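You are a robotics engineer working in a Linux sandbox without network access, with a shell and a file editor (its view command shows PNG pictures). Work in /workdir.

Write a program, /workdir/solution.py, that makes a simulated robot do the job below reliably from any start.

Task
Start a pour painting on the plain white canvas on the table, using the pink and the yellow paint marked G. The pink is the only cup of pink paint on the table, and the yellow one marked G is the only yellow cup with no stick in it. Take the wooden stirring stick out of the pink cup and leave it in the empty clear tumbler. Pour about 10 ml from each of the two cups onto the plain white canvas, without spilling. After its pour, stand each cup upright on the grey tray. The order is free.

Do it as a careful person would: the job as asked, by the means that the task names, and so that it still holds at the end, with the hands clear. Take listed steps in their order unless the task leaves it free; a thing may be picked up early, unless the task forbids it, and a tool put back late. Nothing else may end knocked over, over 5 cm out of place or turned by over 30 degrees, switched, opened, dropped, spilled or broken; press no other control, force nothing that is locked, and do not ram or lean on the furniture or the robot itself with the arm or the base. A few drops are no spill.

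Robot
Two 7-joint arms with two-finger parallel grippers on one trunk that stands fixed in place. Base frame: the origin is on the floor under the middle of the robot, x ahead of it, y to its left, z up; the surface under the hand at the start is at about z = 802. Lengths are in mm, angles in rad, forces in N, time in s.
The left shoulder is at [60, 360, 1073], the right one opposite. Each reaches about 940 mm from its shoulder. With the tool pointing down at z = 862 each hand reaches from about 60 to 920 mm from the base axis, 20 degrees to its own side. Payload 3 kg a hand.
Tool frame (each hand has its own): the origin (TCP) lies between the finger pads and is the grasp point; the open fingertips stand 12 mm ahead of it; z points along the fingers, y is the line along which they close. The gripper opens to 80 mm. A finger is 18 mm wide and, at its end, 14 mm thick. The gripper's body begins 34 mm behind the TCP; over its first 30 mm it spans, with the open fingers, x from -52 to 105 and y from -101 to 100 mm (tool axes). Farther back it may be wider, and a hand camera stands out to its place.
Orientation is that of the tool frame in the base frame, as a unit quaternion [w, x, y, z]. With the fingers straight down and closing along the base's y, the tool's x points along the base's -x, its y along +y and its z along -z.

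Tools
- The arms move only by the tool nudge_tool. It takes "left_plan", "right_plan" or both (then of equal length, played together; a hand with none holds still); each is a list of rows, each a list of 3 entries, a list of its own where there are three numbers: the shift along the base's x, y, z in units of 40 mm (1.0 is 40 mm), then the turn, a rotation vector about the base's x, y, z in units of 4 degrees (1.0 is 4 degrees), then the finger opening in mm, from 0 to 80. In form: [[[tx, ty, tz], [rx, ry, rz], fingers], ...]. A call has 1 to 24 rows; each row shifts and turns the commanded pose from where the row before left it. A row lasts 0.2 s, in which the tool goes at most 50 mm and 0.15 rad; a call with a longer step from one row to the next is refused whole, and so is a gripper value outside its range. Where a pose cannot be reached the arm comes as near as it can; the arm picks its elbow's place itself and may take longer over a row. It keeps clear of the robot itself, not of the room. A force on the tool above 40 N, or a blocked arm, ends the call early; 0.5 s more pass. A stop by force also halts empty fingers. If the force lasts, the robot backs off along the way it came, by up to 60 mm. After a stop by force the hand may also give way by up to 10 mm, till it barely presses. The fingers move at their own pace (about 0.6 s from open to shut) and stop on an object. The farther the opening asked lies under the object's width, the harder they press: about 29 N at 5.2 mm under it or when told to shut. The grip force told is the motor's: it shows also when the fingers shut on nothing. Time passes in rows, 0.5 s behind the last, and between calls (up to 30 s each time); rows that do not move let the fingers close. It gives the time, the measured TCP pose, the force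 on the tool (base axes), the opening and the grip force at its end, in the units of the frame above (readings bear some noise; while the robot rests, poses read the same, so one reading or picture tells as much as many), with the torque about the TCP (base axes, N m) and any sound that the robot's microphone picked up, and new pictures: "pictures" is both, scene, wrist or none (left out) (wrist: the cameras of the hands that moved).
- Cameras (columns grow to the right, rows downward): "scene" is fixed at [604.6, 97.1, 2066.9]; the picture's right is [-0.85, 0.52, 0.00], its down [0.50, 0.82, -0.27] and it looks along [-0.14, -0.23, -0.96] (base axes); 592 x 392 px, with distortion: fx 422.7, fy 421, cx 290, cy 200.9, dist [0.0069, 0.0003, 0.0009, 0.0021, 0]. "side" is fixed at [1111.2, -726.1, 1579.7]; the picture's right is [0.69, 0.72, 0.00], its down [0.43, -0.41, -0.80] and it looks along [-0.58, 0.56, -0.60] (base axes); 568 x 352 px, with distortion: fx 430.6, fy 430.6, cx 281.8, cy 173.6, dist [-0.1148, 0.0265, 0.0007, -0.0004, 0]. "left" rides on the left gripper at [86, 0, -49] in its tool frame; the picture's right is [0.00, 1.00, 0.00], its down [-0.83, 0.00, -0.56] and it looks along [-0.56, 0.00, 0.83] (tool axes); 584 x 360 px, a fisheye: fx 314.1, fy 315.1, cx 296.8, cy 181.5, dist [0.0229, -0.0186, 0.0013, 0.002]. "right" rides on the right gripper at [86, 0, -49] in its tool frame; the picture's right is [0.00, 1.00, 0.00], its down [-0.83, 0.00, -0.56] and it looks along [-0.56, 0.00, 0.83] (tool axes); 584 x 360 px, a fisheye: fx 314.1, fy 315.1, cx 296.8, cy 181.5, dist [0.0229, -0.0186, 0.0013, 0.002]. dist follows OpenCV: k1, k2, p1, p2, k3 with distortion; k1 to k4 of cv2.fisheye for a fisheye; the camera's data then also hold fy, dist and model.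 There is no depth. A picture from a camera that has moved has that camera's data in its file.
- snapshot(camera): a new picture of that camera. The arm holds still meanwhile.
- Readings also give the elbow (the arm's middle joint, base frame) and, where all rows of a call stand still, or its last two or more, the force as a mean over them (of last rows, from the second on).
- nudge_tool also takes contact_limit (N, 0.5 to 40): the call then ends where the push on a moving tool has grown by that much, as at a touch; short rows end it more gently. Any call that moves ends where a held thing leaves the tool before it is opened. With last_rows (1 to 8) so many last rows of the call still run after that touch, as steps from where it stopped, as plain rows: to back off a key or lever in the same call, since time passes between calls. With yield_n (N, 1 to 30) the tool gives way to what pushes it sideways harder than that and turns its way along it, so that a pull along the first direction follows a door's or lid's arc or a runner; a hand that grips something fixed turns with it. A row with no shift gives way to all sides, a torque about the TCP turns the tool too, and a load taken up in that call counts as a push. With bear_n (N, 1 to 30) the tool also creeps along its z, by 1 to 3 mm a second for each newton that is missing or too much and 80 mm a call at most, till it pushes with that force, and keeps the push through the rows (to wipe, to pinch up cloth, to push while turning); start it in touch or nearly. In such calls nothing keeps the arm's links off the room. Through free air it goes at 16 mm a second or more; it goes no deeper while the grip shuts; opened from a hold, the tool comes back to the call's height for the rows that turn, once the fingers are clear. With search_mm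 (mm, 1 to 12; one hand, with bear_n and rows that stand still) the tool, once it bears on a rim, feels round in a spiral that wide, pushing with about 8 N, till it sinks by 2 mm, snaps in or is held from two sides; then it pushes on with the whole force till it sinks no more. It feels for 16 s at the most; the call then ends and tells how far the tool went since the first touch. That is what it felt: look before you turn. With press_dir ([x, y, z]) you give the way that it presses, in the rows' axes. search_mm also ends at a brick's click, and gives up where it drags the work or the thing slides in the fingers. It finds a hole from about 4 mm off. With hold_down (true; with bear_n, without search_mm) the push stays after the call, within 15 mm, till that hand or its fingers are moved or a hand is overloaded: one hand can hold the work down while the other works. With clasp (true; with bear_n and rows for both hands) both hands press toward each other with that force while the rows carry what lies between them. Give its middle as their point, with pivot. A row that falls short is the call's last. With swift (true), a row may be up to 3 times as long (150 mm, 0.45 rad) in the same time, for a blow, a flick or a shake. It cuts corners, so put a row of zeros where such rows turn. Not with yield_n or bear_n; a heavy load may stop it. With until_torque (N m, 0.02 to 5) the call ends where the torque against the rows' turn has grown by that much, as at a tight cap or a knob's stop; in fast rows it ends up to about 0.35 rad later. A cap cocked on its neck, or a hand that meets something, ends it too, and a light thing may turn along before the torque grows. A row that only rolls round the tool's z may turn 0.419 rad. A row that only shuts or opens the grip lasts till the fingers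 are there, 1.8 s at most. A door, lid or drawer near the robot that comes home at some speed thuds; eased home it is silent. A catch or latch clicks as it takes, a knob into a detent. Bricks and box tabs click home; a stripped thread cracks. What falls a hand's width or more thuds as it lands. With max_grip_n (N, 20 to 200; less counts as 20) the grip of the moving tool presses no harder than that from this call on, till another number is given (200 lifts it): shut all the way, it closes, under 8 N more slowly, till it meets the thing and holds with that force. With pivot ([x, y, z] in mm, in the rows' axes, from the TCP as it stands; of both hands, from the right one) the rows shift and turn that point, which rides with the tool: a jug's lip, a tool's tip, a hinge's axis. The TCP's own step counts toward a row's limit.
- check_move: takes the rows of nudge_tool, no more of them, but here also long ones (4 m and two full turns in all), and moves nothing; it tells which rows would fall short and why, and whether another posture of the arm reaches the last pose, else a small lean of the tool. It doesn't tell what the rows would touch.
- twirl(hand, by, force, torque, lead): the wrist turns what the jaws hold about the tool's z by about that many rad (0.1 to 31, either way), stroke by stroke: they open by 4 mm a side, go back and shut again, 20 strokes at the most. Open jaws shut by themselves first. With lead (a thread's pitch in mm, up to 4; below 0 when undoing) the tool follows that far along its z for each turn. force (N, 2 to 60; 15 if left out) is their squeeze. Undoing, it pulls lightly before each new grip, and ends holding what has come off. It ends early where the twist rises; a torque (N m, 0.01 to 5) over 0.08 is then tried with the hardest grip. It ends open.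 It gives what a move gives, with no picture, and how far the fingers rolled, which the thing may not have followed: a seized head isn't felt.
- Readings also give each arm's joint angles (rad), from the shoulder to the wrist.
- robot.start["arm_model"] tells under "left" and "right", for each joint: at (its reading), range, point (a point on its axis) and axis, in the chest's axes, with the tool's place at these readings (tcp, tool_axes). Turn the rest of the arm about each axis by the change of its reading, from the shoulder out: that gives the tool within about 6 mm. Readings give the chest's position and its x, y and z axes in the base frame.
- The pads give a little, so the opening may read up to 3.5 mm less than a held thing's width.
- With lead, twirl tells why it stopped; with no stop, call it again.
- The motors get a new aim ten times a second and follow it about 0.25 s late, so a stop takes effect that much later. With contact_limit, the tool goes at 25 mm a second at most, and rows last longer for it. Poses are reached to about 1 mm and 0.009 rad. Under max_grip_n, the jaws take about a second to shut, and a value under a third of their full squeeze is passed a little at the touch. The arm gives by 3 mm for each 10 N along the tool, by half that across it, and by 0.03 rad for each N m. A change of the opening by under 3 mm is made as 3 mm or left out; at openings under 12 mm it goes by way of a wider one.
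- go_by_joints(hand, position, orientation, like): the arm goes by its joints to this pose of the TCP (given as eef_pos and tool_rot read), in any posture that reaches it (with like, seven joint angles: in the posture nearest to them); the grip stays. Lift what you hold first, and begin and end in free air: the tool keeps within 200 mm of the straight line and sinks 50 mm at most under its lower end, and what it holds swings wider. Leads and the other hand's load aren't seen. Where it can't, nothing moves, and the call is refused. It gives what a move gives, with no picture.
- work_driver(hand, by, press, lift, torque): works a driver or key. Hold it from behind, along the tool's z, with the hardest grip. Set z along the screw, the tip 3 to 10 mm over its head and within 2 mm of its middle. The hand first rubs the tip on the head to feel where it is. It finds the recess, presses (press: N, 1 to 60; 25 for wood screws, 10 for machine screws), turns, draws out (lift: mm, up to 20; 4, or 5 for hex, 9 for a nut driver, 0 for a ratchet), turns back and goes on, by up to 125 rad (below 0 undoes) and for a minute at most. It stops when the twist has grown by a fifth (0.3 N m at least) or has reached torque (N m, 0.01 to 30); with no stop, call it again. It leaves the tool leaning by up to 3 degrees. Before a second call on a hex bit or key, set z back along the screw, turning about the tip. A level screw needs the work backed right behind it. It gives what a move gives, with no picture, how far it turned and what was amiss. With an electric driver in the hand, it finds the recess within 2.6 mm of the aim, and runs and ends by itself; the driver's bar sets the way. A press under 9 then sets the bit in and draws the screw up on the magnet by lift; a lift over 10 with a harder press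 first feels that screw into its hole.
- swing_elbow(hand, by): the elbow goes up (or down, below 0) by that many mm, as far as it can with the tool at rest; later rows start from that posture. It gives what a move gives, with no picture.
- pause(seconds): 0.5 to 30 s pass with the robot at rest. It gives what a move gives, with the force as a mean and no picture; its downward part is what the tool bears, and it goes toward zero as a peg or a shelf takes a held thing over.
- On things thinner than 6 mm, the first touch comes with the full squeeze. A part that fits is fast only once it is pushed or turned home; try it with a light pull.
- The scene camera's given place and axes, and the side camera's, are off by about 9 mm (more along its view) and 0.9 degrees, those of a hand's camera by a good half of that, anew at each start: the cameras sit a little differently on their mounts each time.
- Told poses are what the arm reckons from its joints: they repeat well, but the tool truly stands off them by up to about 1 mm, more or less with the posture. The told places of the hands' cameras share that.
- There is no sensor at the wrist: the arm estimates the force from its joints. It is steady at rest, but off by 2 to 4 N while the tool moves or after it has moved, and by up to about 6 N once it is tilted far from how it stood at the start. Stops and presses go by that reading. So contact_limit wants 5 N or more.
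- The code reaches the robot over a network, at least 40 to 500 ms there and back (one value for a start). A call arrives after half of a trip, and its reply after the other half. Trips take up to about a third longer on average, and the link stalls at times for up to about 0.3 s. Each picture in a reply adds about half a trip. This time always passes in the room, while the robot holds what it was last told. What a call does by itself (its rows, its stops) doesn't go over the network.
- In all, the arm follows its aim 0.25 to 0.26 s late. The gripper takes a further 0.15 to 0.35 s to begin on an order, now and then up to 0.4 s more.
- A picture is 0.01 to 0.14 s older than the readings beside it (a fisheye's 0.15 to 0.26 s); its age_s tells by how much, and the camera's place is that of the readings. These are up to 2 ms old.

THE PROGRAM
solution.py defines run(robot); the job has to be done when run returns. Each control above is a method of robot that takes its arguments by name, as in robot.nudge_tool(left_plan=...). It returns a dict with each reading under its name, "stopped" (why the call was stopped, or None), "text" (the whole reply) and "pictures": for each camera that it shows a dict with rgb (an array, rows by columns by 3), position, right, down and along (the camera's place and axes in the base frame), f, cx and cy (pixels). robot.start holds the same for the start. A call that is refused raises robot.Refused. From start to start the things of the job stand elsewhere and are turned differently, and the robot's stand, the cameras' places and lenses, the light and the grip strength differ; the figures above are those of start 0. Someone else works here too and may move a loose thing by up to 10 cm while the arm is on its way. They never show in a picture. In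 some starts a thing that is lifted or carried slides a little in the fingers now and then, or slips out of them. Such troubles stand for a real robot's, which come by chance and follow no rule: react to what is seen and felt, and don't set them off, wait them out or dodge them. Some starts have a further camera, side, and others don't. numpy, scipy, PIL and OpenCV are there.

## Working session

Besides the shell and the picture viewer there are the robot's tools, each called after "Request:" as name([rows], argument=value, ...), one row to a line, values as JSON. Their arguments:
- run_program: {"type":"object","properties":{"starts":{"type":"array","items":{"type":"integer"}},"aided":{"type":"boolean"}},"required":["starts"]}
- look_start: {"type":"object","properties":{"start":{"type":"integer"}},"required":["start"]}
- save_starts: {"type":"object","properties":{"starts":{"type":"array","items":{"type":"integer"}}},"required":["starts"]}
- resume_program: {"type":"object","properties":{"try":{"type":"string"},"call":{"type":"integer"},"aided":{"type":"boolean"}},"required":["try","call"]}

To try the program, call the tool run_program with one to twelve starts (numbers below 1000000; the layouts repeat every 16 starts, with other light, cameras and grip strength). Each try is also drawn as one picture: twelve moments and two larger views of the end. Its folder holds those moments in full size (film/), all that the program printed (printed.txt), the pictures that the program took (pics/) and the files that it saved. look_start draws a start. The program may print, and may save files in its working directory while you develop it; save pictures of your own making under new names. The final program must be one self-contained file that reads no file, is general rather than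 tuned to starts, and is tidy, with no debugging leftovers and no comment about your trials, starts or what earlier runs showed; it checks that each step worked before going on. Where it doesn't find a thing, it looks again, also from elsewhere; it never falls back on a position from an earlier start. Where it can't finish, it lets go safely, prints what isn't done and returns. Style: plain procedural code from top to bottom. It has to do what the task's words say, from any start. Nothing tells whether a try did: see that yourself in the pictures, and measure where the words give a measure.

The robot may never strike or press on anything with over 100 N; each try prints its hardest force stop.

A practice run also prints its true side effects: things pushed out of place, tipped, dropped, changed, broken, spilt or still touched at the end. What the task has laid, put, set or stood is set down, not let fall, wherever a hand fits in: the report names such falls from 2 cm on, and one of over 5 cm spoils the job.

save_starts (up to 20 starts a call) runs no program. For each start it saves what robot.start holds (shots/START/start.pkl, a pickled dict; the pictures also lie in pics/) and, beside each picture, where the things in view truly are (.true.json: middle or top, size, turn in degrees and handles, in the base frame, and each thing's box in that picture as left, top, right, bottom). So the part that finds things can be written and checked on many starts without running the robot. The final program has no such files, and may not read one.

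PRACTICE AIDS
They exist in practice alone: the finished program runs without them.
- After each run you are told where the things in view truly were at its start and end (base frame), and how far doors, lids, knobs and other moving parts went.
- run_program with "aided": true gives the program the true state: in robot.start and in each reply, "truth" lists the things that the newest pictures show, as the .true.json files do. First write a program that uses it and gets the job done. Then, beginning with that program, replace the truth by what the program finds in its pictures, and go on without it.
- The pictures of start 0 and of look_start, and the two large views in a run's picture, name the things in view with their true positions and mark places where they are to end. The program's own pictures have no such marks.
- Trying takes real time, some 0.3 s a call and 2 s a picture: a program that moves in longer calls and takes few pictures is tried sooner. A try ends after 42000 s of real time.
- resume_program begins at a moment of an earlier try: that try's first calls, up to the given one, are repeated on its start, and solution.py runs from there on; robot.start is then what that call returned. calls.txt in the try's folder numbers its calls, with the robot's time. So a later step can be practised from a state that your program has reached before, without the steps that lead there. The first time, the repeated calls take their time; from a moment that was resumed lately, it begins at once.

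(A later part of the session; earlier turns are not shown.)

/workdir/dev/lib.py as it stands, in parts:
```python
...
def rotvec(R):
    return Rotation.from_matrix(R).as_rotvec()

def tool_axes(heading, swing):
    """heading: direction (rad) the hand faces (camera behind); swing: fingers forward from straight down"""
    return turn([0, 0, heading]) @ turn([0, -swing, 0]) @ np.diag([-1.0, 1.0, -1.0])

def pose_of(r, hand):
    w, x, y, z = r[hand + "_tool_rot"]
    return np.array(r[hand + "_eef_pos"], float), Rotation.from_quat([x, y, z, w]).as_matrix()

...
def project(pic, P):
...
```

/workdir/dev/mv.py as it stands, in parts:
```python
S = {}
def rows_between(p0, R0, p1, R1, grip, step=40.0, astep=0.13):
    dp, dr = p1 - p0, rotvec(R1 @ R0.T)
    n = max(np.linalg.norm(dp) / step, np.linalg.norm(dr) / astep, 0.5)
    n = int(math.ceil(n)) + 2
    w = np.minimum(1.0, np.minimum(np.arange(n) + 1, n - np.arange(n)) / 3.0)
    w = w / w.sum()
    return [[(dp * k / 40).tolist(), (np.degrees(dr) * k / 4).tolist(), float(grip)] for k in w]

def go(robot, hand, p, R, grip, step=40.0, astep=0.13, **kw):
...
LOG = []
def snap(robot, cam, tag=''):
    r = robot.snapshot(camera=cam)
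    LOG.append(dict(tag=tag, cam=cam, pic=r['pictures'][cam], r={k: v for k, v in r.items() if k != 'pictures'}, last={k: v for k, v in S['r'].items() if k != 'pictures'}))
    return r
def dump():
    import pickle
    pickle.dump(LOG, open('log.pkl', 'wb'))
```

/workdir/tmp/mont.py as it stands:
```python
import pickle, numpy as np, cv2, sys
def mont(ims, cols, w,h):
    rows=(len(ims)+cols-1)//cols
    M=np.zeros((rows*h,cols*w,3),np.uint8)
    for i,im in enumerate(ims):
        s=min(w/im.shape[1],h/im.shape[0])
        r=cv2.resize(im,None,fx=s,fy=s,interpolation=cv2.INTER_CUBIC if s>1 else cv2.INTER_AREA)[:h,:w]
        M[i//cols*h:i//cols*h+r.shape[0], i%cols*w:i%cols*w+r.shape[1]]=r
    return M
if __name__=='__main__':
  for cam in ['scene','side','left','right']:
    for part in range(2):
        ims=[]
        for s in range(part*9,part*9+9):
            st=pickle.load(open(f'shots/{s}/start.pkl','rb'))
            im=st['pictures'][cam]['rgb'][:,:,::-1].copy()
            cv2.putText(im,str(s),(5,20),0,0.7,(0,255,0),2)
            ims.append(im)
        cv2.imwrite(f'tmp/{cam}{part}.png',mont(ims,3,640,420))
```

```bash
cd /workdir; ls runs/002_start0 runs/002_start0/pics | head -30; grep -v "^\[{'name" runs/002_start0/printed.txt | grep -v "^right_\|^chest" | cut -c1-420 | head -60
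cat > tmp/ml.py <<'E'
import sys,pickle,cv2,numpy as np
sys.path.insert(0,'tmp')
from mont import mont
L=pickle.load(open(sys.argv[1]+'/log.pkl','rb'))
idx=eval(sys.argv[2]); cols=int(sys.argv[3]) if len(sys.argv)>3 else 3
sc=float(sys.argv[4]) if len(sys.argv)>4 else 1
ims=[]
for i in idx:
    if i>=len(L): break
    im=L[i]['pic']['rgb'][:,:,::-1].copy(); cv2.putText(im,f"{i} {L[i]['cam']} {L[i]['tag']}",(3,14),0,0.5,(0,255,0),1); ims.append(im)
cv2.imwrite('tmp/m.png',mont(ims,cols,int(584*sc),int(360*sc)))
print(len(L))
E
python3 tmp/ml.py runs/002_start0 "range(9)"
```

```text
runs/002_start0:
calls.txt
film
film.png
log.pkl
pics
printed.txt
solution.py

runs/002_start0/pics:
000_left.json
000_left.png
000_right.json
000_right.png
000_scene.json
000_scene.png
000_side.json
000_side.png
002_left.json
002_left.png
004_left.json
004_left.png
007_right.json
007_right.png
009_left.json
009_left.png
010_right.json
010_right.png
012_left.json
012_left.png
['Refused', 'start']
left t 2.4 err [-0.2 -0.6 -0.5] [-0.03  0.02 -0.11] q [0.106, -0.066, -0.068, 2.03, 0.014, 1.702, 0.037] F [0.3, -0.9, 1.6] w 79.9 0.0
taken dict_keys(['stopped', 'text', 'taken', 'truth', 'pictures'])
left t 4.6 err [-0.2  0.3  0.7] [ 0.08  0.02 -0.14] q [0.106, -0.229, -0.056, 2.7, 0.012, 1.194, 0.045] F [1.7, 0.2, 1.9] w 79.9 0.0
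right t 8.7 err [ 0.6  0.8 -0.1] [-0.06  0.03 -0.12] q [0.726, 0.258, 0.222, 2.222, 1.051, 0.433, -1.738] F [0.0, -0.7, 0.2] w 79.9 0.1
left t 10.8 err [ 0.2  0.6 -0.9] [-0.24 -0.09  0.42] q [0.106, -0.028, -0.058, 2.731, 0.035, 0.96, 0.026] F [-0.2, -0.2, 1.9] w 79.9 0.1
clock: 13.1
left_eef_pos: [344.3, 341.7, 855.4]
left_tool_rot: [-0.258, -0.003, 0.966, -0.002]
left_wrist_force: [-0.1, 0.3, 2.5]
left_mean force: [-0.04, 0.0, 2.1]
left_moment: [0.21, -0.16, -0.02]
left_grip_width: 49.9
left_grip_force: 19.3
left_joint angles: [0.106, -0.028, -0.058, 2.731, 0.033, 0.96, 0.03]
left_elbow: [134.0, 357.2, 1391.2]
left joints allow a turn about the tool's z of: [3.665, -1.92]
left t 16.1 err [ 0.1  0.1 -0.3] [ 0.22  0.02 -0.06] q [0.103, -0.201, -0.052, 2.707, 0.016, 1.159, 0.045] F [0.3, 0.5, -0.3] w 49.9 16.3
clock: 17.7
left_eef_pos: [344.1, 341.1, 915.6]
left_tool_rot: [-0.259, 0.0, 0.966, 0.002]
left_wrist_force: [0.3, 0.4, -0.3]
left_mean force: [0.27, 0.47, -0.27]
left_moment: [0.11, 0.08, -0.26]
left_grip_width: 49.9
left_grip_force: 15.8
left_joint angles: [0.105, -0.201, -0.052, 2.707, 0.016, 1.159, 0.045]
left_elbow: [77.9, 362.1, 1398.8]
right t 20.9 err [-0.1 -1.1  0. ] [-0.02 -0.22  0.13] q [0.229, -0.513, 0.14, 2.548, 0.12, 0.929, -0.234] F [0.6, -0.9, -1.1] w 79.9 0.1
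left t 22.8 err [-0.4 -0.2  0.4] [-0.25  0.02 -0.05] q [0.099, -0.433, -0.047, 2.566, 0.014, 1.532, 0.054] F [-0.1, 0.8, -1.3] w 49.9 16.1
{'stopped': None, 'text': 'left hand would fall short: row 1 (row 1: the arm is stretched; short by 417.0 mm and 0.0 rad; no clear posture reaches the last pose from here)', 'left hand would fall short': 'row 1 (row 1: the arm is stretched; short by 417.0 mm and 0.0 rad; no clear posture reaches the last pose from here)', 'truth': [{'name': 'pink-tipped cup-g stirring stick', 'centre': [443.0, -267.0, 853.0], 'size':
right t 25.9 err [-0.6  0.2 -0.5] [0.19 0.56 0.26] q [0.12, 0.648, 0.063, 1.368, 0.325, 0.983, -1.218] F [0.1, 1.3, -2.3] w 79.9 0.0
left t 30.0 err [-0.3  0.1 -0.5] [-0.04  0.28  0.15] q [0.332, 0.599, 0.14, 1.25, -0.065, 1.651, 0.04] F [-0.7, 0.8, -0.4] w 49.9 16.4
left t 33.2 err [ 0.7 -0.6 -0.5] [ 0.25 -0.27 -0.03] q [0.368, 0.906, 0.124, 0.897, -0.115, 1.166, 0.042] F [-0.5, 0.7, 0.2] w 49.9 16.2
left t 36.0 err [-0.6  0.2  0.4] [-0.03 -0.15  0.02] q [0.37, 1.037, 0.117, 0.899, -0.126, 0.862, 0.047] F [-0.4, 0.2, 0.8] w 49.9 16.0
50 chest axes: [[1.0, 0.0, 0.0], [0.0, 1.0, 0.0], [0.0, 0.0, 1.0]]
left t 41.6 err [ 0.  -0.3  0.4] [ 0.1   0.23 -0.03] q [0.363, 0.977, 0.117, 1.025, -0.131, 0.728, 0.058] F [-0.7, 0.6, 0.3] w 49.9 16.4
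54 chest axes: [[1.0, 0.0, 0.0], [0.0, 1.0, 0.0], [0.0, 0.0, 1.0]]
left t 47.3 err [ 0.4 -0.  -0.1] [-0.06 -0.06 -0.  ] q [0.356, 0.93, 0.112, 1.14, -0.14, 0.586, 0.068] F [-0.1, 0.4, -0.2] w 49.9 16.6
58 chest axes: [[1.0, 0.0, 0.0], [0.0, 1.0, 0.0], [0.0, 0.0, 1.0]]
left t 52.5 err [ 0.2  0.  -0.8] [-0.09  0.13  0.1 ] q [0.353, 0.915, 0.113, 1.183, -0.14, 0.529, 0.072] F [0.0, 1.0, 0.2] w 49.9 16.0
60 chest axes: [[1.0, 0.0, 0.0], [0.0, 1.0, 0.0], [0.0, 0.0, 1.0]]
left t 57.8 err [0.2 0.  0.9] [ 0.01  0.03 -0.11] q [0.354, 0.895, 0.106, 1.227, -0.147, 0.464, 0.08] F [-0.2, 0.6, 0.2] w 49.9 16.3
62 chest axes: [[1.0, 0.0, 0.0], [0.0, 1.0, 0.0], [0.0, 0.0, 1.0]]
left t 63.0 err [-0.6 -0.4 -1. ] [ 0.28 -0.11 -0.03] q [0.358, 0.883, 0.098, 1.267, -0.155, 0.403, 0.089] F [0.2, 0.9, 0.6] w 49.9 16.0
64 chest axes: [[1.0, 0.0, 0.0], [0.0, 1.0, 0.0], [0.0, 0.0, 1.0]]
left t 68.3 err [0.3 0.3 0.9] [-0.03 -0.12 -0.01] q [0.354, 0.873, 0.098, 1.3, -0.155, 0.344, 0.093] F [-0.2, 0.7, -0.6] w 49.9 16.1
66 chest axes: [[1.0, 0.0, 0.0], [0.0, 1.0, 0.0], [0.0, 0.0, 1.0]]
left t 73.6 err [ 0.3 -0.1  0.3] [-0.19  0.06  0.03] q [0.353, 0.866, 0.096, 1.33, -0.157, 0.288, 0.098] F [-0.9, 0.5, -1.4] w 49.9 15.7
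68 chest axes: [[1.0, 0.0, 0.0], [0.0, 1.0, 0.0], [0.0, 0.0, 1.0]]
left t 78.8 err [-0.4  0.2 -0.4] [0.   0.12 0.04] q [0.36, 0.857, 0.082, 1.361, -0.166, 0.232, 0.108] F [0.3, 0.9, -0.5] w 49.9 15.9
70 chest axes: [[1.0, 0.0, 0.0], [0.0, 1.0, 0.0], [0.0, 0.0, 1.0]]
left t 84.1 err [-0.4 -0.2  0.1] [ 0.04 -0.    0.03] q [0.367, 0.852, 0.07, 1.388, -0.171, 0.173, 0.12] F [0.0, 0.6, 0.7] w 49.9 15.9
72 chest axes: [[1.0, 0.0, 0.0], [0.0, 1.0, 0.0], [0.0, 0.0, 1.0]]
39
```

View /workdir/tmp/m.png

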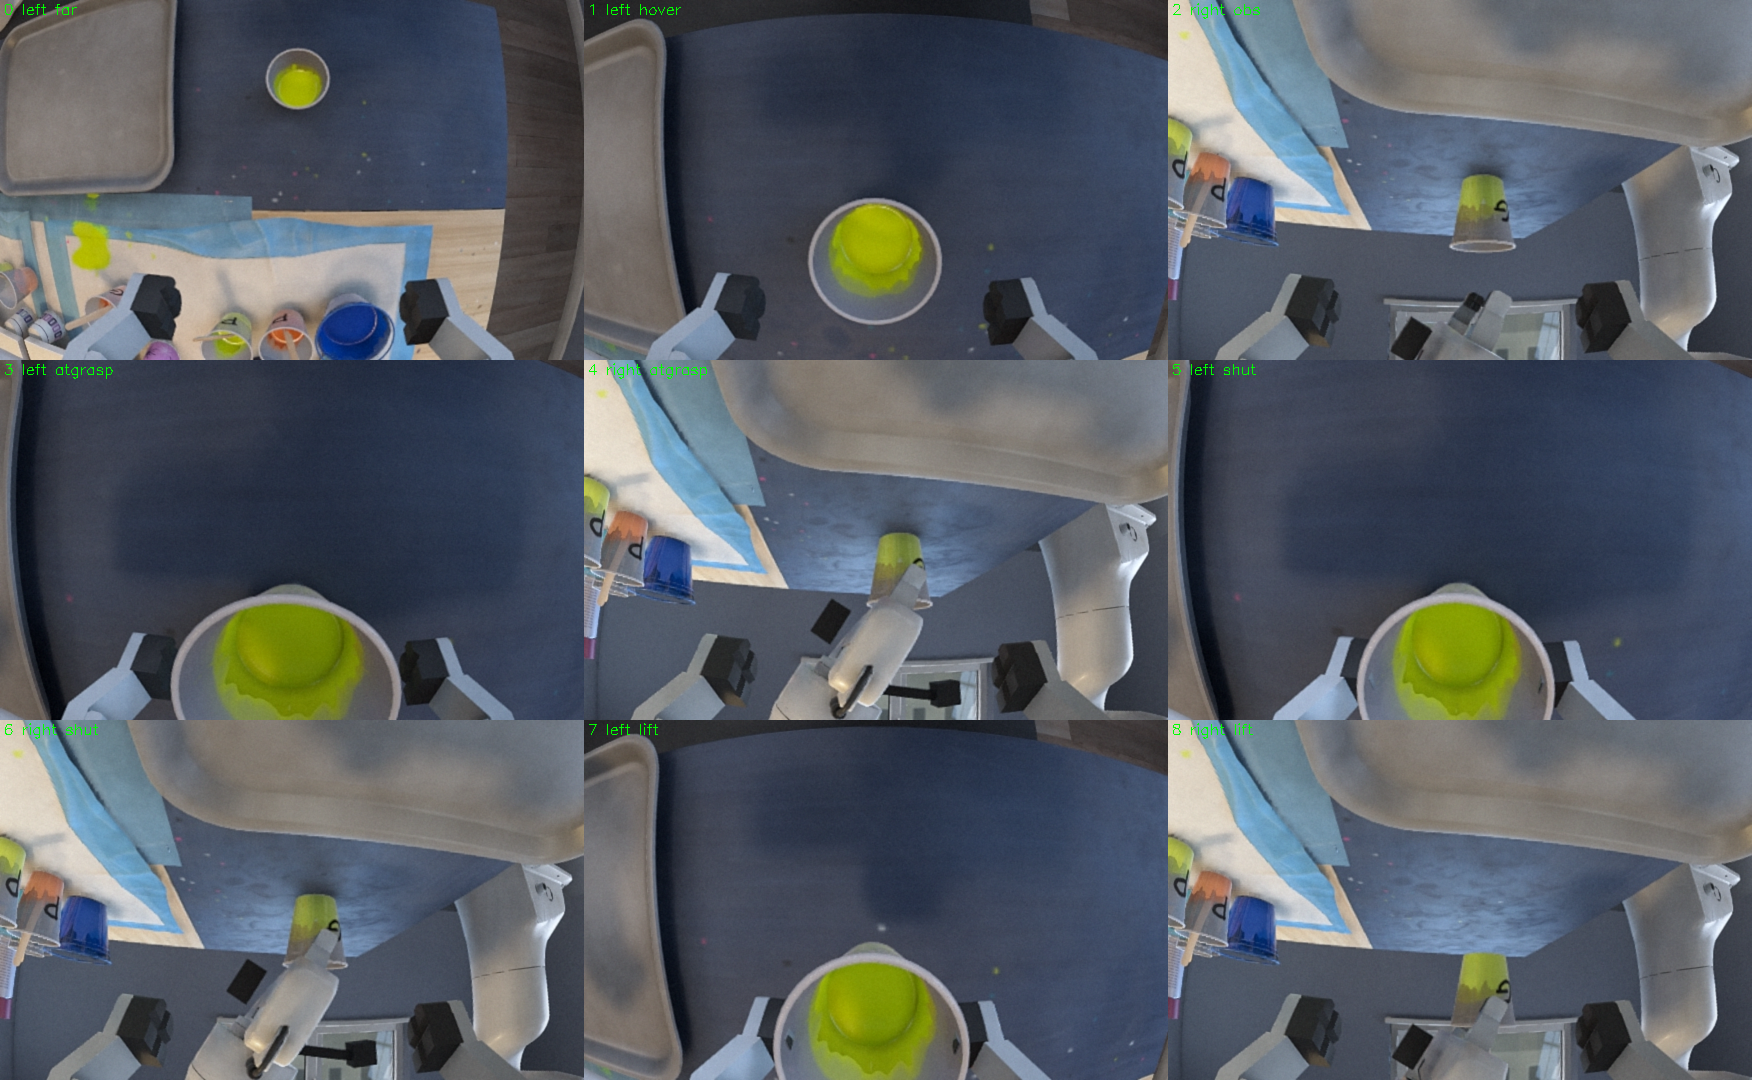

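```bash
cd /workdir && python3 tmp/ml.py runs/002_start0 "[10,19,25,28,31,34,36,37,38]"
```

```text
39
```

View /workdir/tmp/m.png

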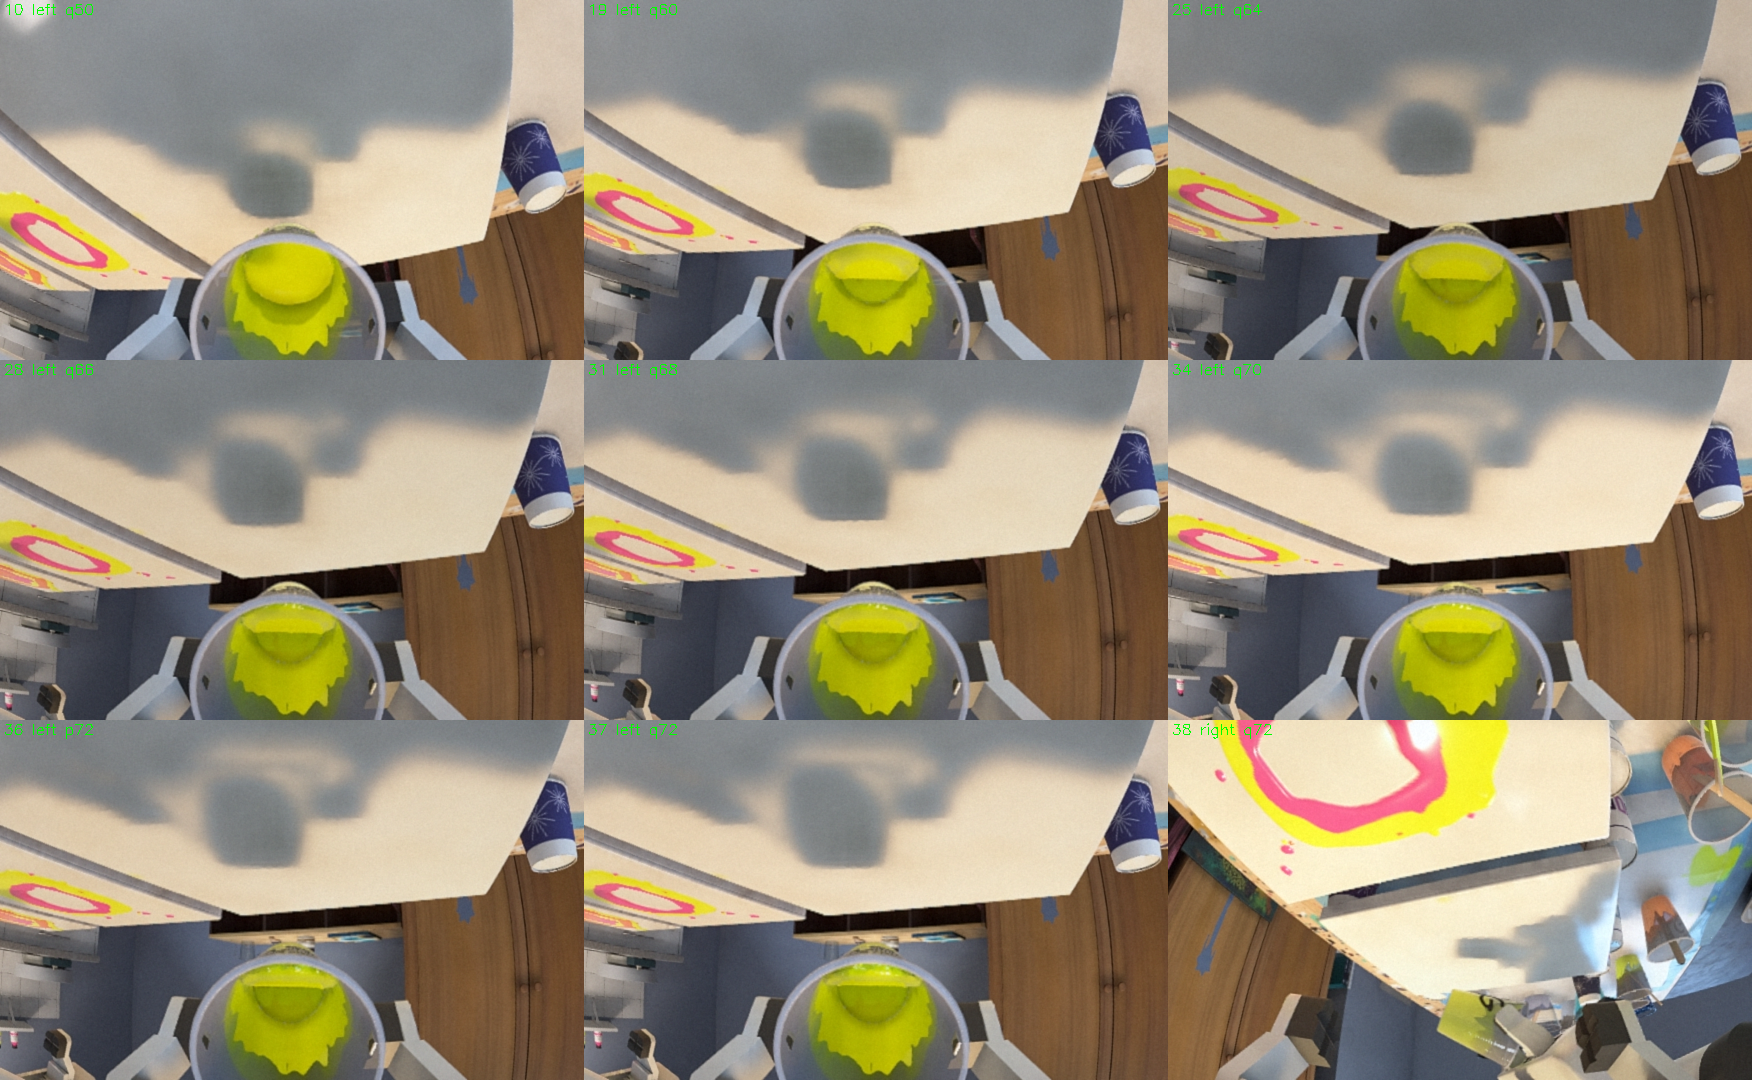

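```bash
cd /workdir && tail -4 runs/002_start0/calls.txt | cut -c1-200; cat > dev/e2.py <<'E'

def run(robot):
    S['r'] = robot.pause(seconds=0.5)
    try:
        main(robot)
    finally:
        dump()

def main(robot):
    rad = math.radians
    R = tool_axes(0, rad(-30))
    hd = -0.43
    go(robot, 'right', [790, -130, 1020], tool_axes(rad(70), rad(25)), 80)
    lip = np.array([810, 15, 876+58.0])
    lip_t = R.T @ np.array([-31.0, 0, 14])
    for th in [73, 74, 75, 76, 77, 78, 79, 80, 82, 84]:
        R2 = tool_axes(hd, rad(th - 30))
        go(robot, 'left', lip - R2 @ lip_t, R2, 0, step=10, astep=0.02)
        snap(robot, 'left', f'p{th}')
        r = robot.pause(seconds=3)
        S['r'] = r
        print(th, [k for k in r.keys() if 'left' not in k and 'right' not in k])
        snap(robot, 'left', f'q{th}')
        r = snap(robot, 'right', f'q{th}')
    print([t for t in r['truth'] if t['centre'][2] > 870])
E
cat dev/lib.py dev/mv.py dev/e2.py > solution.py
```

```text
69 84.2 s snapshot
70 87.8 s pause
71 87.8 s snapshot
72 87.9 s snapshot
```

Request:
resume_program(try="runs/002_start0", call=72, aided=true)

```text
start 0: the program ran to its end; ended at 142 s after 52 calls; force stops 0; side effects: cup G yellow tipped; cup G yellow is still touched; picture: runs/003_start0/film.png
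truly, at the start (base frame, mm): pink-tipped cup-g stirring stick middle [443.0, -267.0, 853.0], turned -12.0 degrees; plastic tumbler middle [337.0, -426.0, 836.0], turned 18.0 degrees; paint cup middle [459.0, -270.0, 836.0], turned -90.0 degrees; white canvas middle [842.0, -7.0, 868.0], turned -91.0 degrees; drip tray middle [326.0, -6.0, 811.0], turned -87.0 degrees; paint cup middle [344.0, 341.0, 835.0], turned -45.0 degrees; orange-tipped cup-g stirring stick middle [634.0, 73.0, 856.0], turned 99.0 degrees; paint cup middle [631.0, 89.0, 837.0], turned -90.0 degrees; yellow-tipped cup-p stirring stick middle [644.0, 249.0, 854.0], turned 36.0 degrees; paper cup middle [724.0, 138.0, 831.0], turned -58.0 degrees; paper cup middle [714.0, 66.0, 831.0], turned -82.0 degrees; paint cup middle [656.0, 258.0, 837.0], turned -90.0 degrees; orange-tipped cup-p stirring stick middle [660.0, 337.0, 854.0], turned -150.0 degrees; paper cup middle [731.0, 294.0, 831.0], turned -70.0 degrees; paint cup middle [647.0, 330.0, 837.0], turned -90.0 degrees; orange-tipped cup-a stirring stick middle [625.0, -361.0, 856.0], turned -108.0 degrees
truly, at the end (base frame, mm): pink-tipped cup-g stirring stick middle [443.0, -267.0, 853.0], turned -12.0 degrees; plastic tumbler middle [337.0, -426.0, 836.0], turned 18.0 degrees; paint cup middle [459.0, -270.0, 836.0], turned -90.0 degrees; white canvas middle [842.0, -7.0, 868.0], turned -91.0 degrees; drip tray middle [326.0, -6.0, 811.0], turned -87.0 degrees; paint cup middle [844.0, -2.0, 961.0], turned -109.0 degrees; paper cup middle [714.0, 66.0, 831.0], turned -82.0 degrees; paper cup middle [945.0, 69.0, 831.0], turned -89.0 degrees; ring patterned canvas middle [846.0, -237.0, 868.0], turned -92.0 degrees; paper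 cup middle [714.0, -91.0, 831.0], turned -75.0 degrees; paper cup middle [722.0, -166.0, 831.0], turned -85.0 degrees; paper cup middle [955.0, -88.0, 831.0], turned -80.0 degrees; paper cup middle [724.0, 138.0, 831.0], turned -58.0 degrees; orange-tipped cup-g stirring stick middle [634.0, 73.0, 856.0], turned 99.0 degrees; yellow-tipped cup-l stirring stick middle [644.0, -192.0, 854.0], turned -147.0 degrees; paper cup middle [968.0, 150.0, 831.0], turned -50.0 degrees
right t 90.4 err [0.3 0.6 0.6] [-0.11  0.08  0.16] q [0.155, 0.614, 0.115, 1.401, 0.372, 0.913, -1.18] F [1.2, 1.5, 0.0] w 79.9 0.1
left t 91.6 err [ 0.4 -0.1  0.4] [-0.04  0.12 -0.09] q [0.365, 0.84, 0.073, 1.395, -0.169, 0.162, 0.119] F [-0.1, 0.9, -0.9] w 49.9 15.7
73 ['stopped', 'text', 'clock', 'chest position', 'chest axes', 'truth', 'pictures']
left t 96.6 err [ 0.2 -0.   0.1] [ 0.22 -0.2  -0.05] q [0.374, 0.836, 0.058, 1.41, -0.176, 0.127, 0.129] F [-0.2, 0.6, 0.2] w 49.9 15.5
74 ['stopped', 'text', 'clock', 'chest position', 'chest axes', 'truth', 'pictures']
left t 101.7 err [-0.2 -0.2  0.3] [-0.32 -0.08  0.01] q [0.37, 0.836, 0.063, 1.422, -0.173, 0.098, 0.129] F [-0.5, 0.2, 0.3] w 49.9 16.3
75 ['stopped', 'text', 'clock', 'chest position', 'chest axes', 'truth', 'pictures']
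left t 106.7 err [-0.5  0.2  0.6] [ 0.16 -0.08 -0.01] q [0.38, 0.833, 0.045, 1.435, -0.178, 0.075, 0.138] F [-0.4, 0.0, -0.4] w 49.9 16.3
76 ['stopped', 'text', 'clock', 'chest position', 'chest axes', 'truth', 'pictures']
left t 111.8 err [-0.   0.1 -0.9] [0.17 0.18 0.02] q [0.382, 0.836, 0.042, 1.44, -0.178, 0.051, 0.141] F [-0.4, 0.0, 0.9] w 49.9 16.0
77 ['stopped', 'text', 'clock', 'chest position', 'chest axes', 'truth', 'pictures']
left t 117.1 err [-0.3  0.2  0.3] [-0.21 -0.15  0.04] q [0.384, 0.833, 0.037, 1.454, -0.178, 0.014, 0.145] F [-1.3, 0.2, 0.0] w 49.9 16.0
78 ['stopped', 'text', 'clock', 'chest position', 'chest axes', 'truth', 'pictures']
left t 122.1 err [ 0.1 -0.  -0.2] [-0.21  0.06  0.04] q [0.387, 0.836, 0.033, 1.459, -0.178, -0.009, 0.148] F [-0.1, 0.7, 0.8] w 49.9 15.9
79 ['stopped', 'text', 'clock', 'chest position', 'chest axes', 'truth', 'pictures']
left t 127.2 err [ 0.5 -0.1 -0.2] [ 0.25 -0.04  0.05] q [0.4, 0.836, 0.014, 1.464, -0.18, -0.031, 0.155] F [0.1, -0.2, -0.8] w 49.9 15.4
80 ['stopped', 'text', 'clock', 'chest position', 'chest axes', 'truth', 'pictures']
left t 132.5 err [-0.3 -0.   0.6] [-0.28 -0.18  0.1 ] q [0.408, 0.838, 0.002, 1.485, -0.176, -0.094, 0.164] F [0.4, -0.2, -0.7] w 49.9 15.9
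82 ['stopped', 'text', 'clock', 'chest position', 'chest axes', 'truth', 'pictures']
left t 137.7 err [ 0.3 -0.1 -0.5] [ 0.17 -0.11  0.1 ] q [0.426, 0.845, -0.023, 1.494, -0.173, -0.141, 0.171] F [0.1, 0.3, 0.3] w 49.9 15.7
84 ['stopped', 'text', 'clock', 'chest position', 'chest axes', 'truth', 'pictures']
[{'name': 'paint cup', 'centre': [844.0, -2.0, 961.0], 'size': [62.0, 61.0, 70.0], 'yaw': -109.0, 'tilt': 83, 'foot_top_z': [913.0, 1008.0]}]
```

```bash
cd /workdir && python3 tmp/ml.py runs/003_start0 "[1,7,10,13,19,22,23,27,29]"
```

```text
30
```

View /workdir/tmp/m.png

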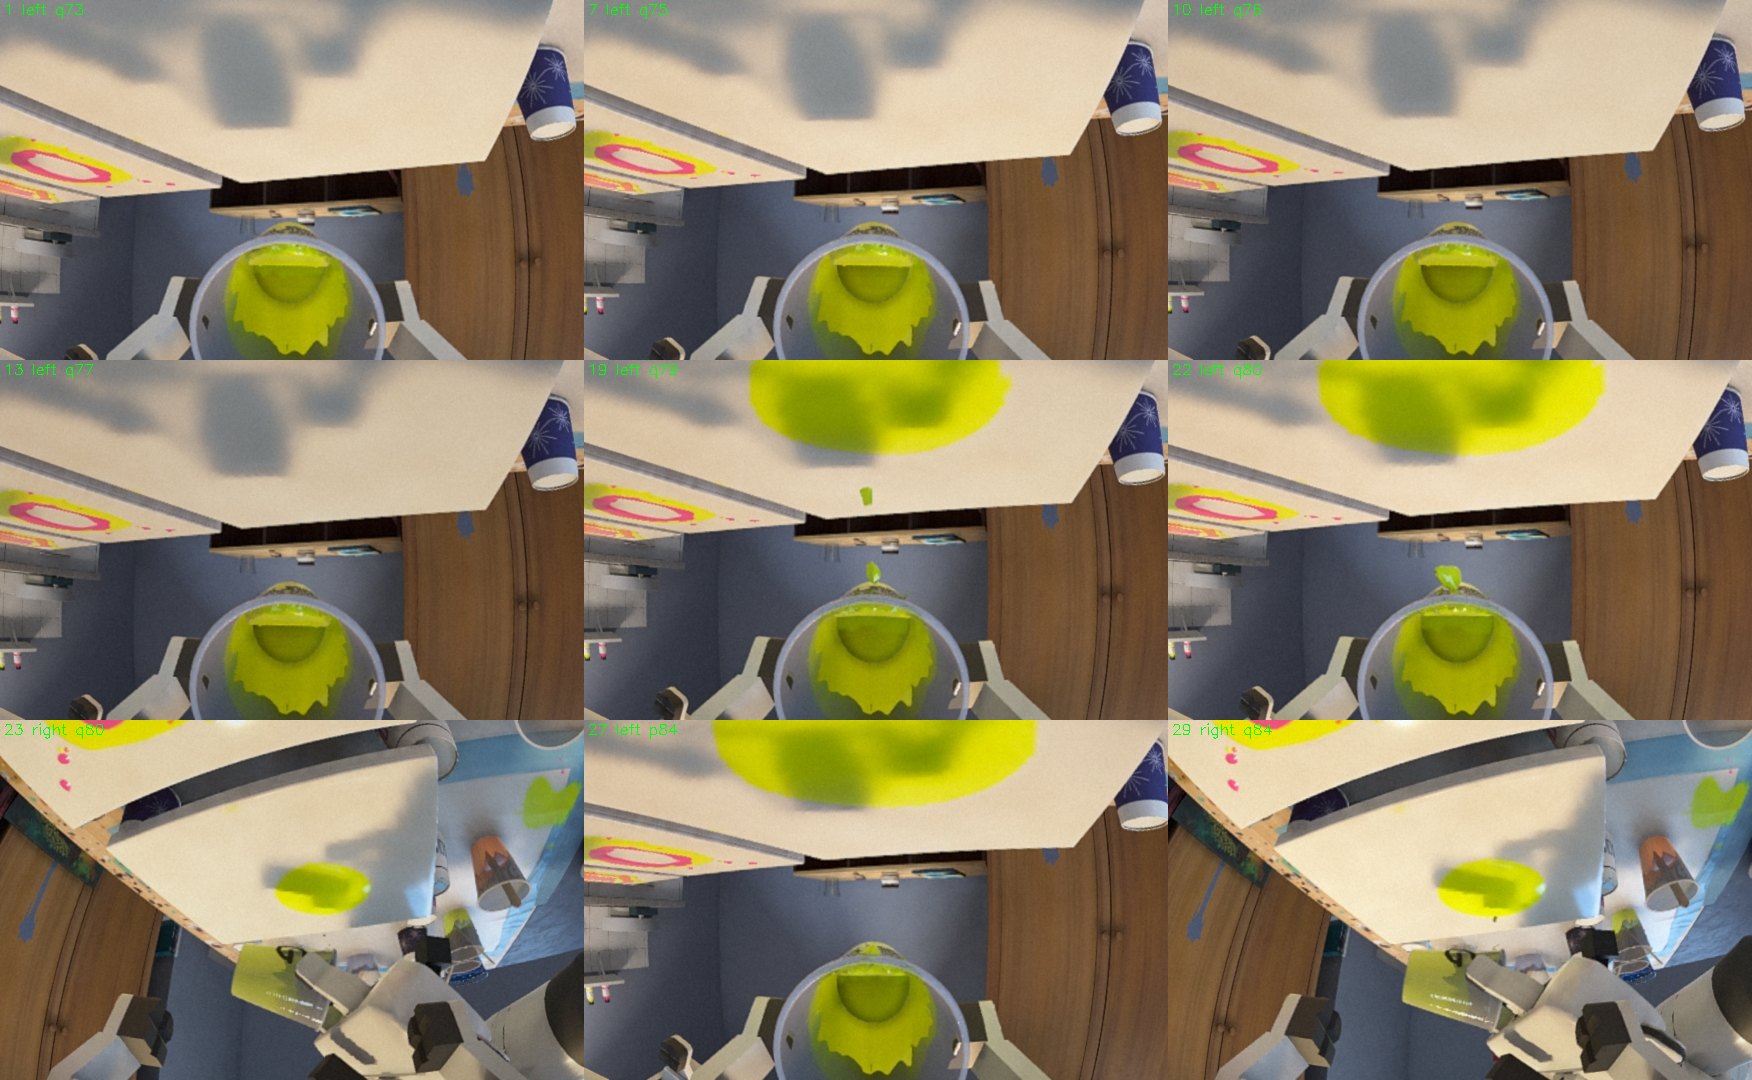

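```bash
cd /workdir && cat > tmp/pud.py <<'E'
import sys; sys.path.insert(0,'dev'); sys.path.insert(0,'tmp')
from lib import *
from mont import mont
import pickle
L=pickle.load(open('runs/003_start0/log.pkl','rb'))
ims=[]
for i,e in enumerate(L):
    pic=e['pic']
    xs,ys=np.meshgrid(np.arange(730,900,0.5),np.arange(-70,90,0.5))
    P=np.stack([xs,ys,np.full_like(xs,876.5)],-1)
    uv=project(pic,P).astype(np.float32)
    top=cv2.remap(pic['rgb'],uv[...,0],uv[...,1],cv2.INTER_LINEAR).astype(float)
    ok=(uv[...,1]>2)&(uv[...,1]<357)&(uv[...,0]>2)&(uv[...,0]<580)
    m=((top[...,2]<0.5*top[...,1])&(top[...,1]>60)).astype(np.uint8)
    cs,_=cv2.findContours(m,cv2.RETR_EXTERNAL,cv2.CHAIN_APPROX_NONE)
    if cs and i>=12:
        c=max(cs,key=cv2.contourArea)[:,0]
        c=c[ok[c[:,1],c[:,0]]]
        if len(c)<10: continue
        q=P[c[:,1],c[:,0],:2]
        f=least_squares(lambda a:np.linalg.norm(q-a[:2],axis=1)-a[2],[*q.mean(0),30],loss='cauchy')
        print(i,e['cam'],e['tag'],e['last']['clock'],np.round(f.x,1),'area',round(np.pi*f.x[2]**2),np.round(np.std(f.fun),2))
L0=pickle.load(open('runs/002_start0/log.pkl','rb'))
for e in [L0[7],L0[10],L0[19],L[13],L[15],L[16],L[19],L[25],L[28]]:
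    im=e['pic']['rgb'][205:360,180:400,::-1].copy()
    im=cv2.resize(im,None,fx=2.7,fy=2.7,interpolation=cv2.INTER_CUBIC); cv2.putText(im,e['tag'],(3,14),0,0.5,(0,255,0),1); ims.append(im)
cv2.imwrite('tmp/m.png',mont(ims,3,594,418))
E
python3 tmp/pud.py
```

```text
15 left p78 117.1 [819.2   8.2  14.3] area 642 0.78
16 left q78 120.7 [820.4   8.7  32.9] area 3393 0.76
17 right q78 120.7 [816.9   8.9  32.5] area 3327 1.12
18 left p79 122.1 [820.6   8.4  35.4] area 3930 0.66
19 left q79 125.8 [820.4   8.2  39.4] area 4883 0.82
20 right q79 125.8 [816.5   8.8  39. ] area 4785 1.21
21 left p80 127.2 [818.9   8.1  40.3] area 5094 0.74
22 left q80 130.9 [820.1   8.6  42.8] area 5750 0.72
23 right q80 130.9 [816.6   8.8  42.3] area 5625 1.25
24 left p82 132.5 [821.5   7.6  44.2] area 6126 0.89
25 left q82 136.1 [820.4   8.5  45.8] area 6589 0.78
26 right q82 136.1 [816.4   8.7  44.9] area 6330 1.43
27 left p84 137.7 [821.2   8.   46.8] area 6876 0.84
28 left q84 141.4 [820.5   8.8  48.4] area 7346 0.83
29 right q84 141.4 [816.    9.1  47.5] area 7079 1.75
```

View /workdir/tmp/m.png

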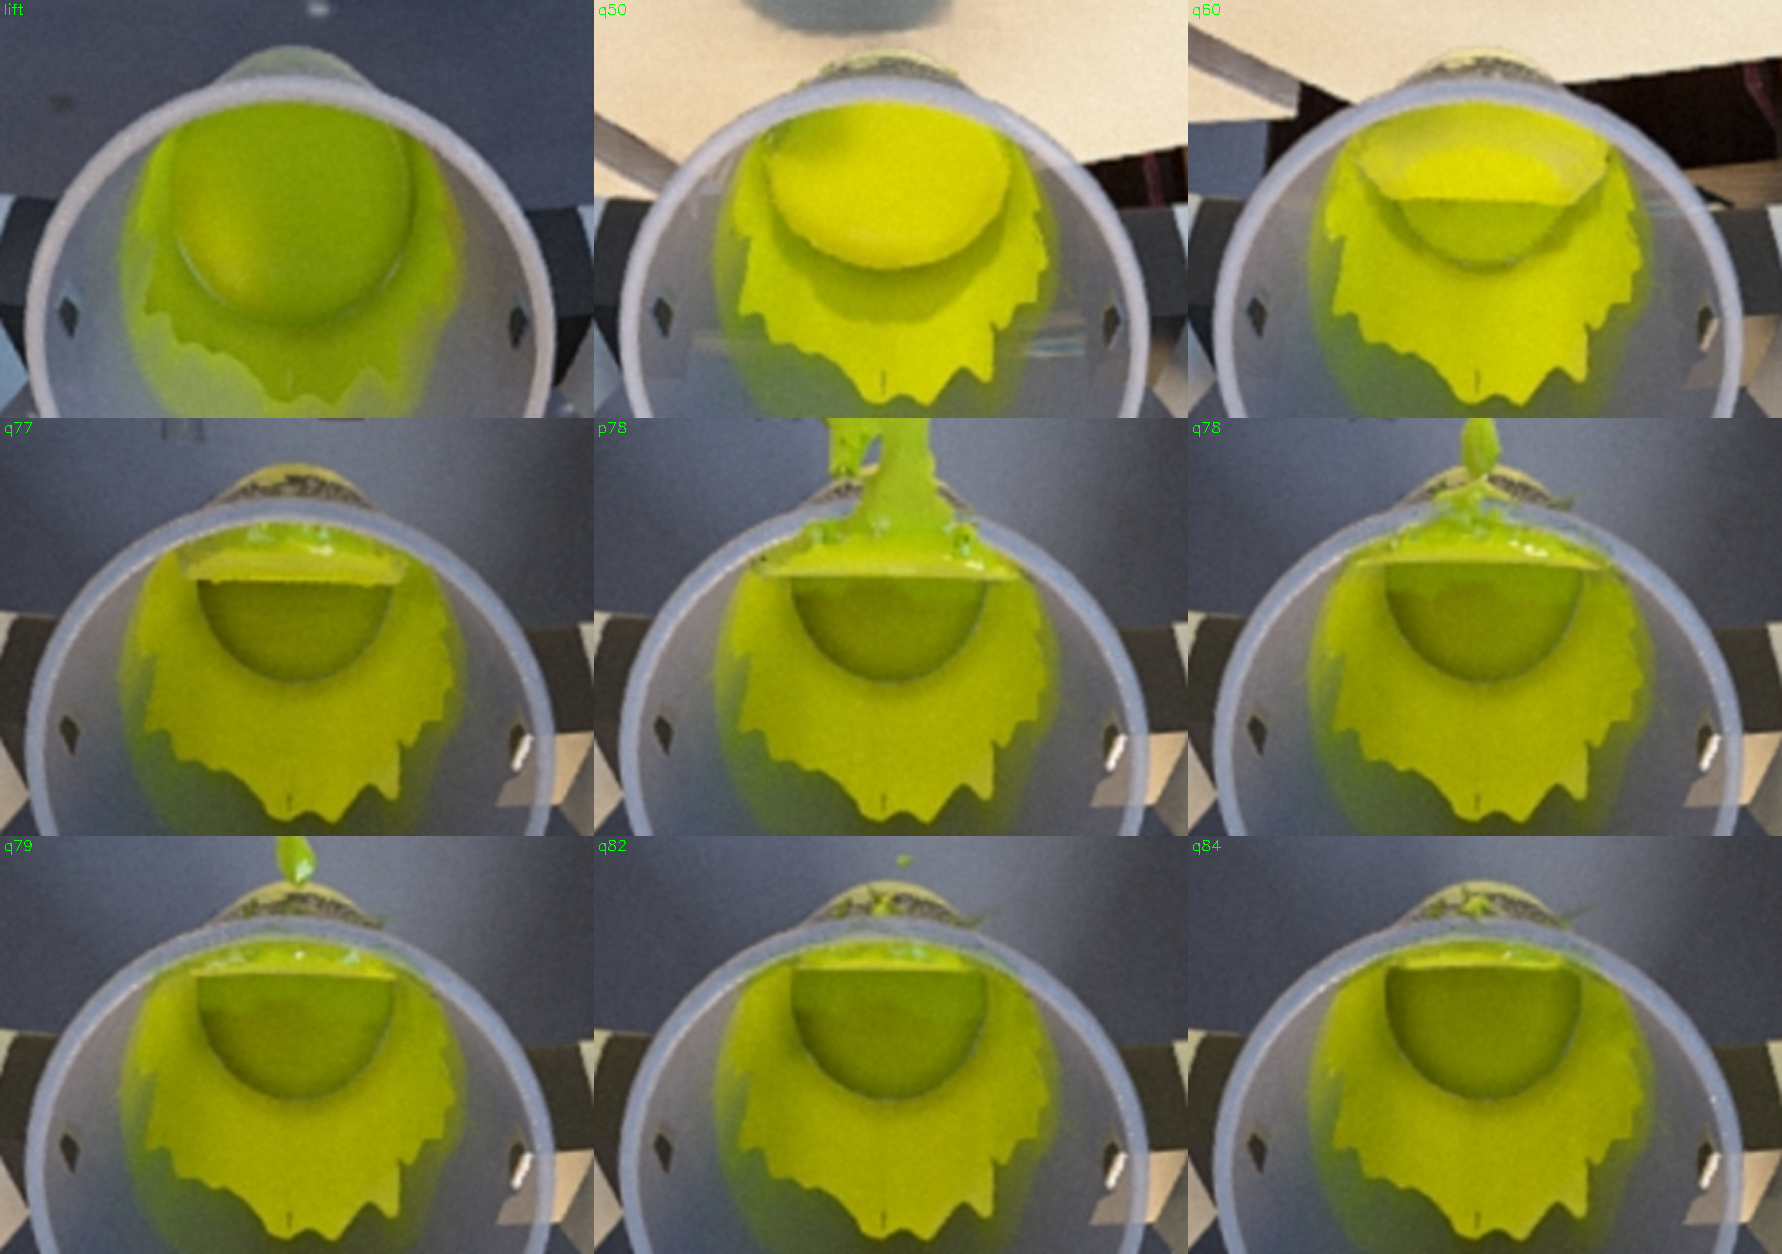

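```bash
cd /workdir && cat >> dev/mv.py <<'E'

def go2(robot, tl, tr, tag=None, gl=80, gr=80):
    rl = rows_between(*pose_of(S['r'], 'left'), np.array(tl[0], float), tl[1], gl)
    rr = rows_between(*pose_of(S['r'], 'right'), np.array(tr[0], float), tr[1], gr)
    n = max(len(rl), len(rr)) + 2
    rl += [[[0,0,0],[0,0,0],gl]] * (n - len(rl))
    rr += [[[0,0,0],[0,0,0],gr]] * (n - len(rr))
    for i in range(0, n, 24):
        r = robot.nudge_tool(left_plan=rl[i:i+24], right_plan=rr[i:i+24])
        S['r'] = r
        if r['stopped']:
            print('STOP', r['stopped']); break
    for hand, t in (('left', tl), ('right', tr)):
        p1, R1 = pose_of(r, hand)
        e = np.linalg.norm(p1 - t[0]), np.degrees(np.linalg.norm(rotvec(R1 @ t[1].T)))
        if e[0] > 2 or e[1] > 1: print(tag, hand, 'err', e, r[hand + '_joint angles'], r['text'].split('\n')[-1])
        if tag: snap(robot, hand, tag)
E
cat > dev/e3.py <<'E'

def run(robot):
    S['r'] = robot.start
    for c, p in robot.start['pictures'].items():
        LOG.append(dict(tag='start', cam=c, pic=p, r={k: v for k, v in robot.start.items() if k != 'pictures'}, last={k: v for k, v in robot.start.items() if k != 'pictures'}))
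    try:
        main(robot)
    finally:
        dump()

def view(target, heading, swing, dist):
    R = tool_axes(math.radians(heading), math.radians(swing))
    cam = np.array(target, float) - R @ np.array([-0.563, 0, 0.827]) * dist
    return cam - R @ np.array([86, 0, -49.0]), R

def main(robot):
    rad = math.radians
    for i, (p, hd, sw) in enumerate([((700, 200, 1150), -35, -20), ((620, 330, 1080), -85, -10), ((580, 330, 1100), 50, -30), ((470, 300, 1150), 0, -34)]):
        go2(robot, (p, tool_axes(rad(hd), rad(sw))), ((p[0], -p[1], p[2]), tool_axes(rad(-hd), rad(sw))), f's{i}')
    T = LOG[-1]['r']['truth'] + LOG[-2]['r']['truth']
    cups = [t for t in T if t['name'] == 'paint cup' and t['centre'][0] < 600]
    yel = max(cups, key=lambda t: t['centre'][1])['centre']
    pink = min(cups, key=lambda t: t['centre'][1])['centre']
    tum = [t for t in T if 'tumbler' in t['name']][0]['centre']
    go2(robot, view(yel, 0, -34, 260), view(tum, 0, -34, 260), 'c0')
    go2(robot, view(yel, -80, -25, 220), view(pink, 80, -15, 240), 'c1')
    go2(robot, view(yel, 80, -25, 220), view(pink, -80, -15, 240), 'c2')
    go2(robot, view(yel, 0, -40, 190), view(pink, 0, -40, 220), 'c3')
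    go2(robot, view(yel, 0, -40, 160), (np.array(pink) + [-42, 9, 110], tool_axes(rad(-12), rad(-15))), 'c4', 80, 30)
    for e in LOG[4:]:
        print(e['tag'], e['cam'], [t['centre'][:2] for t in e['r']['truth'] if t['centre'][0] < 600 and 'stick' not in t['name']]) if 0 else None
E
cat dev/lib.py dev/mv.py dev/e3.py > solution.py
```

```text
(no output)
```

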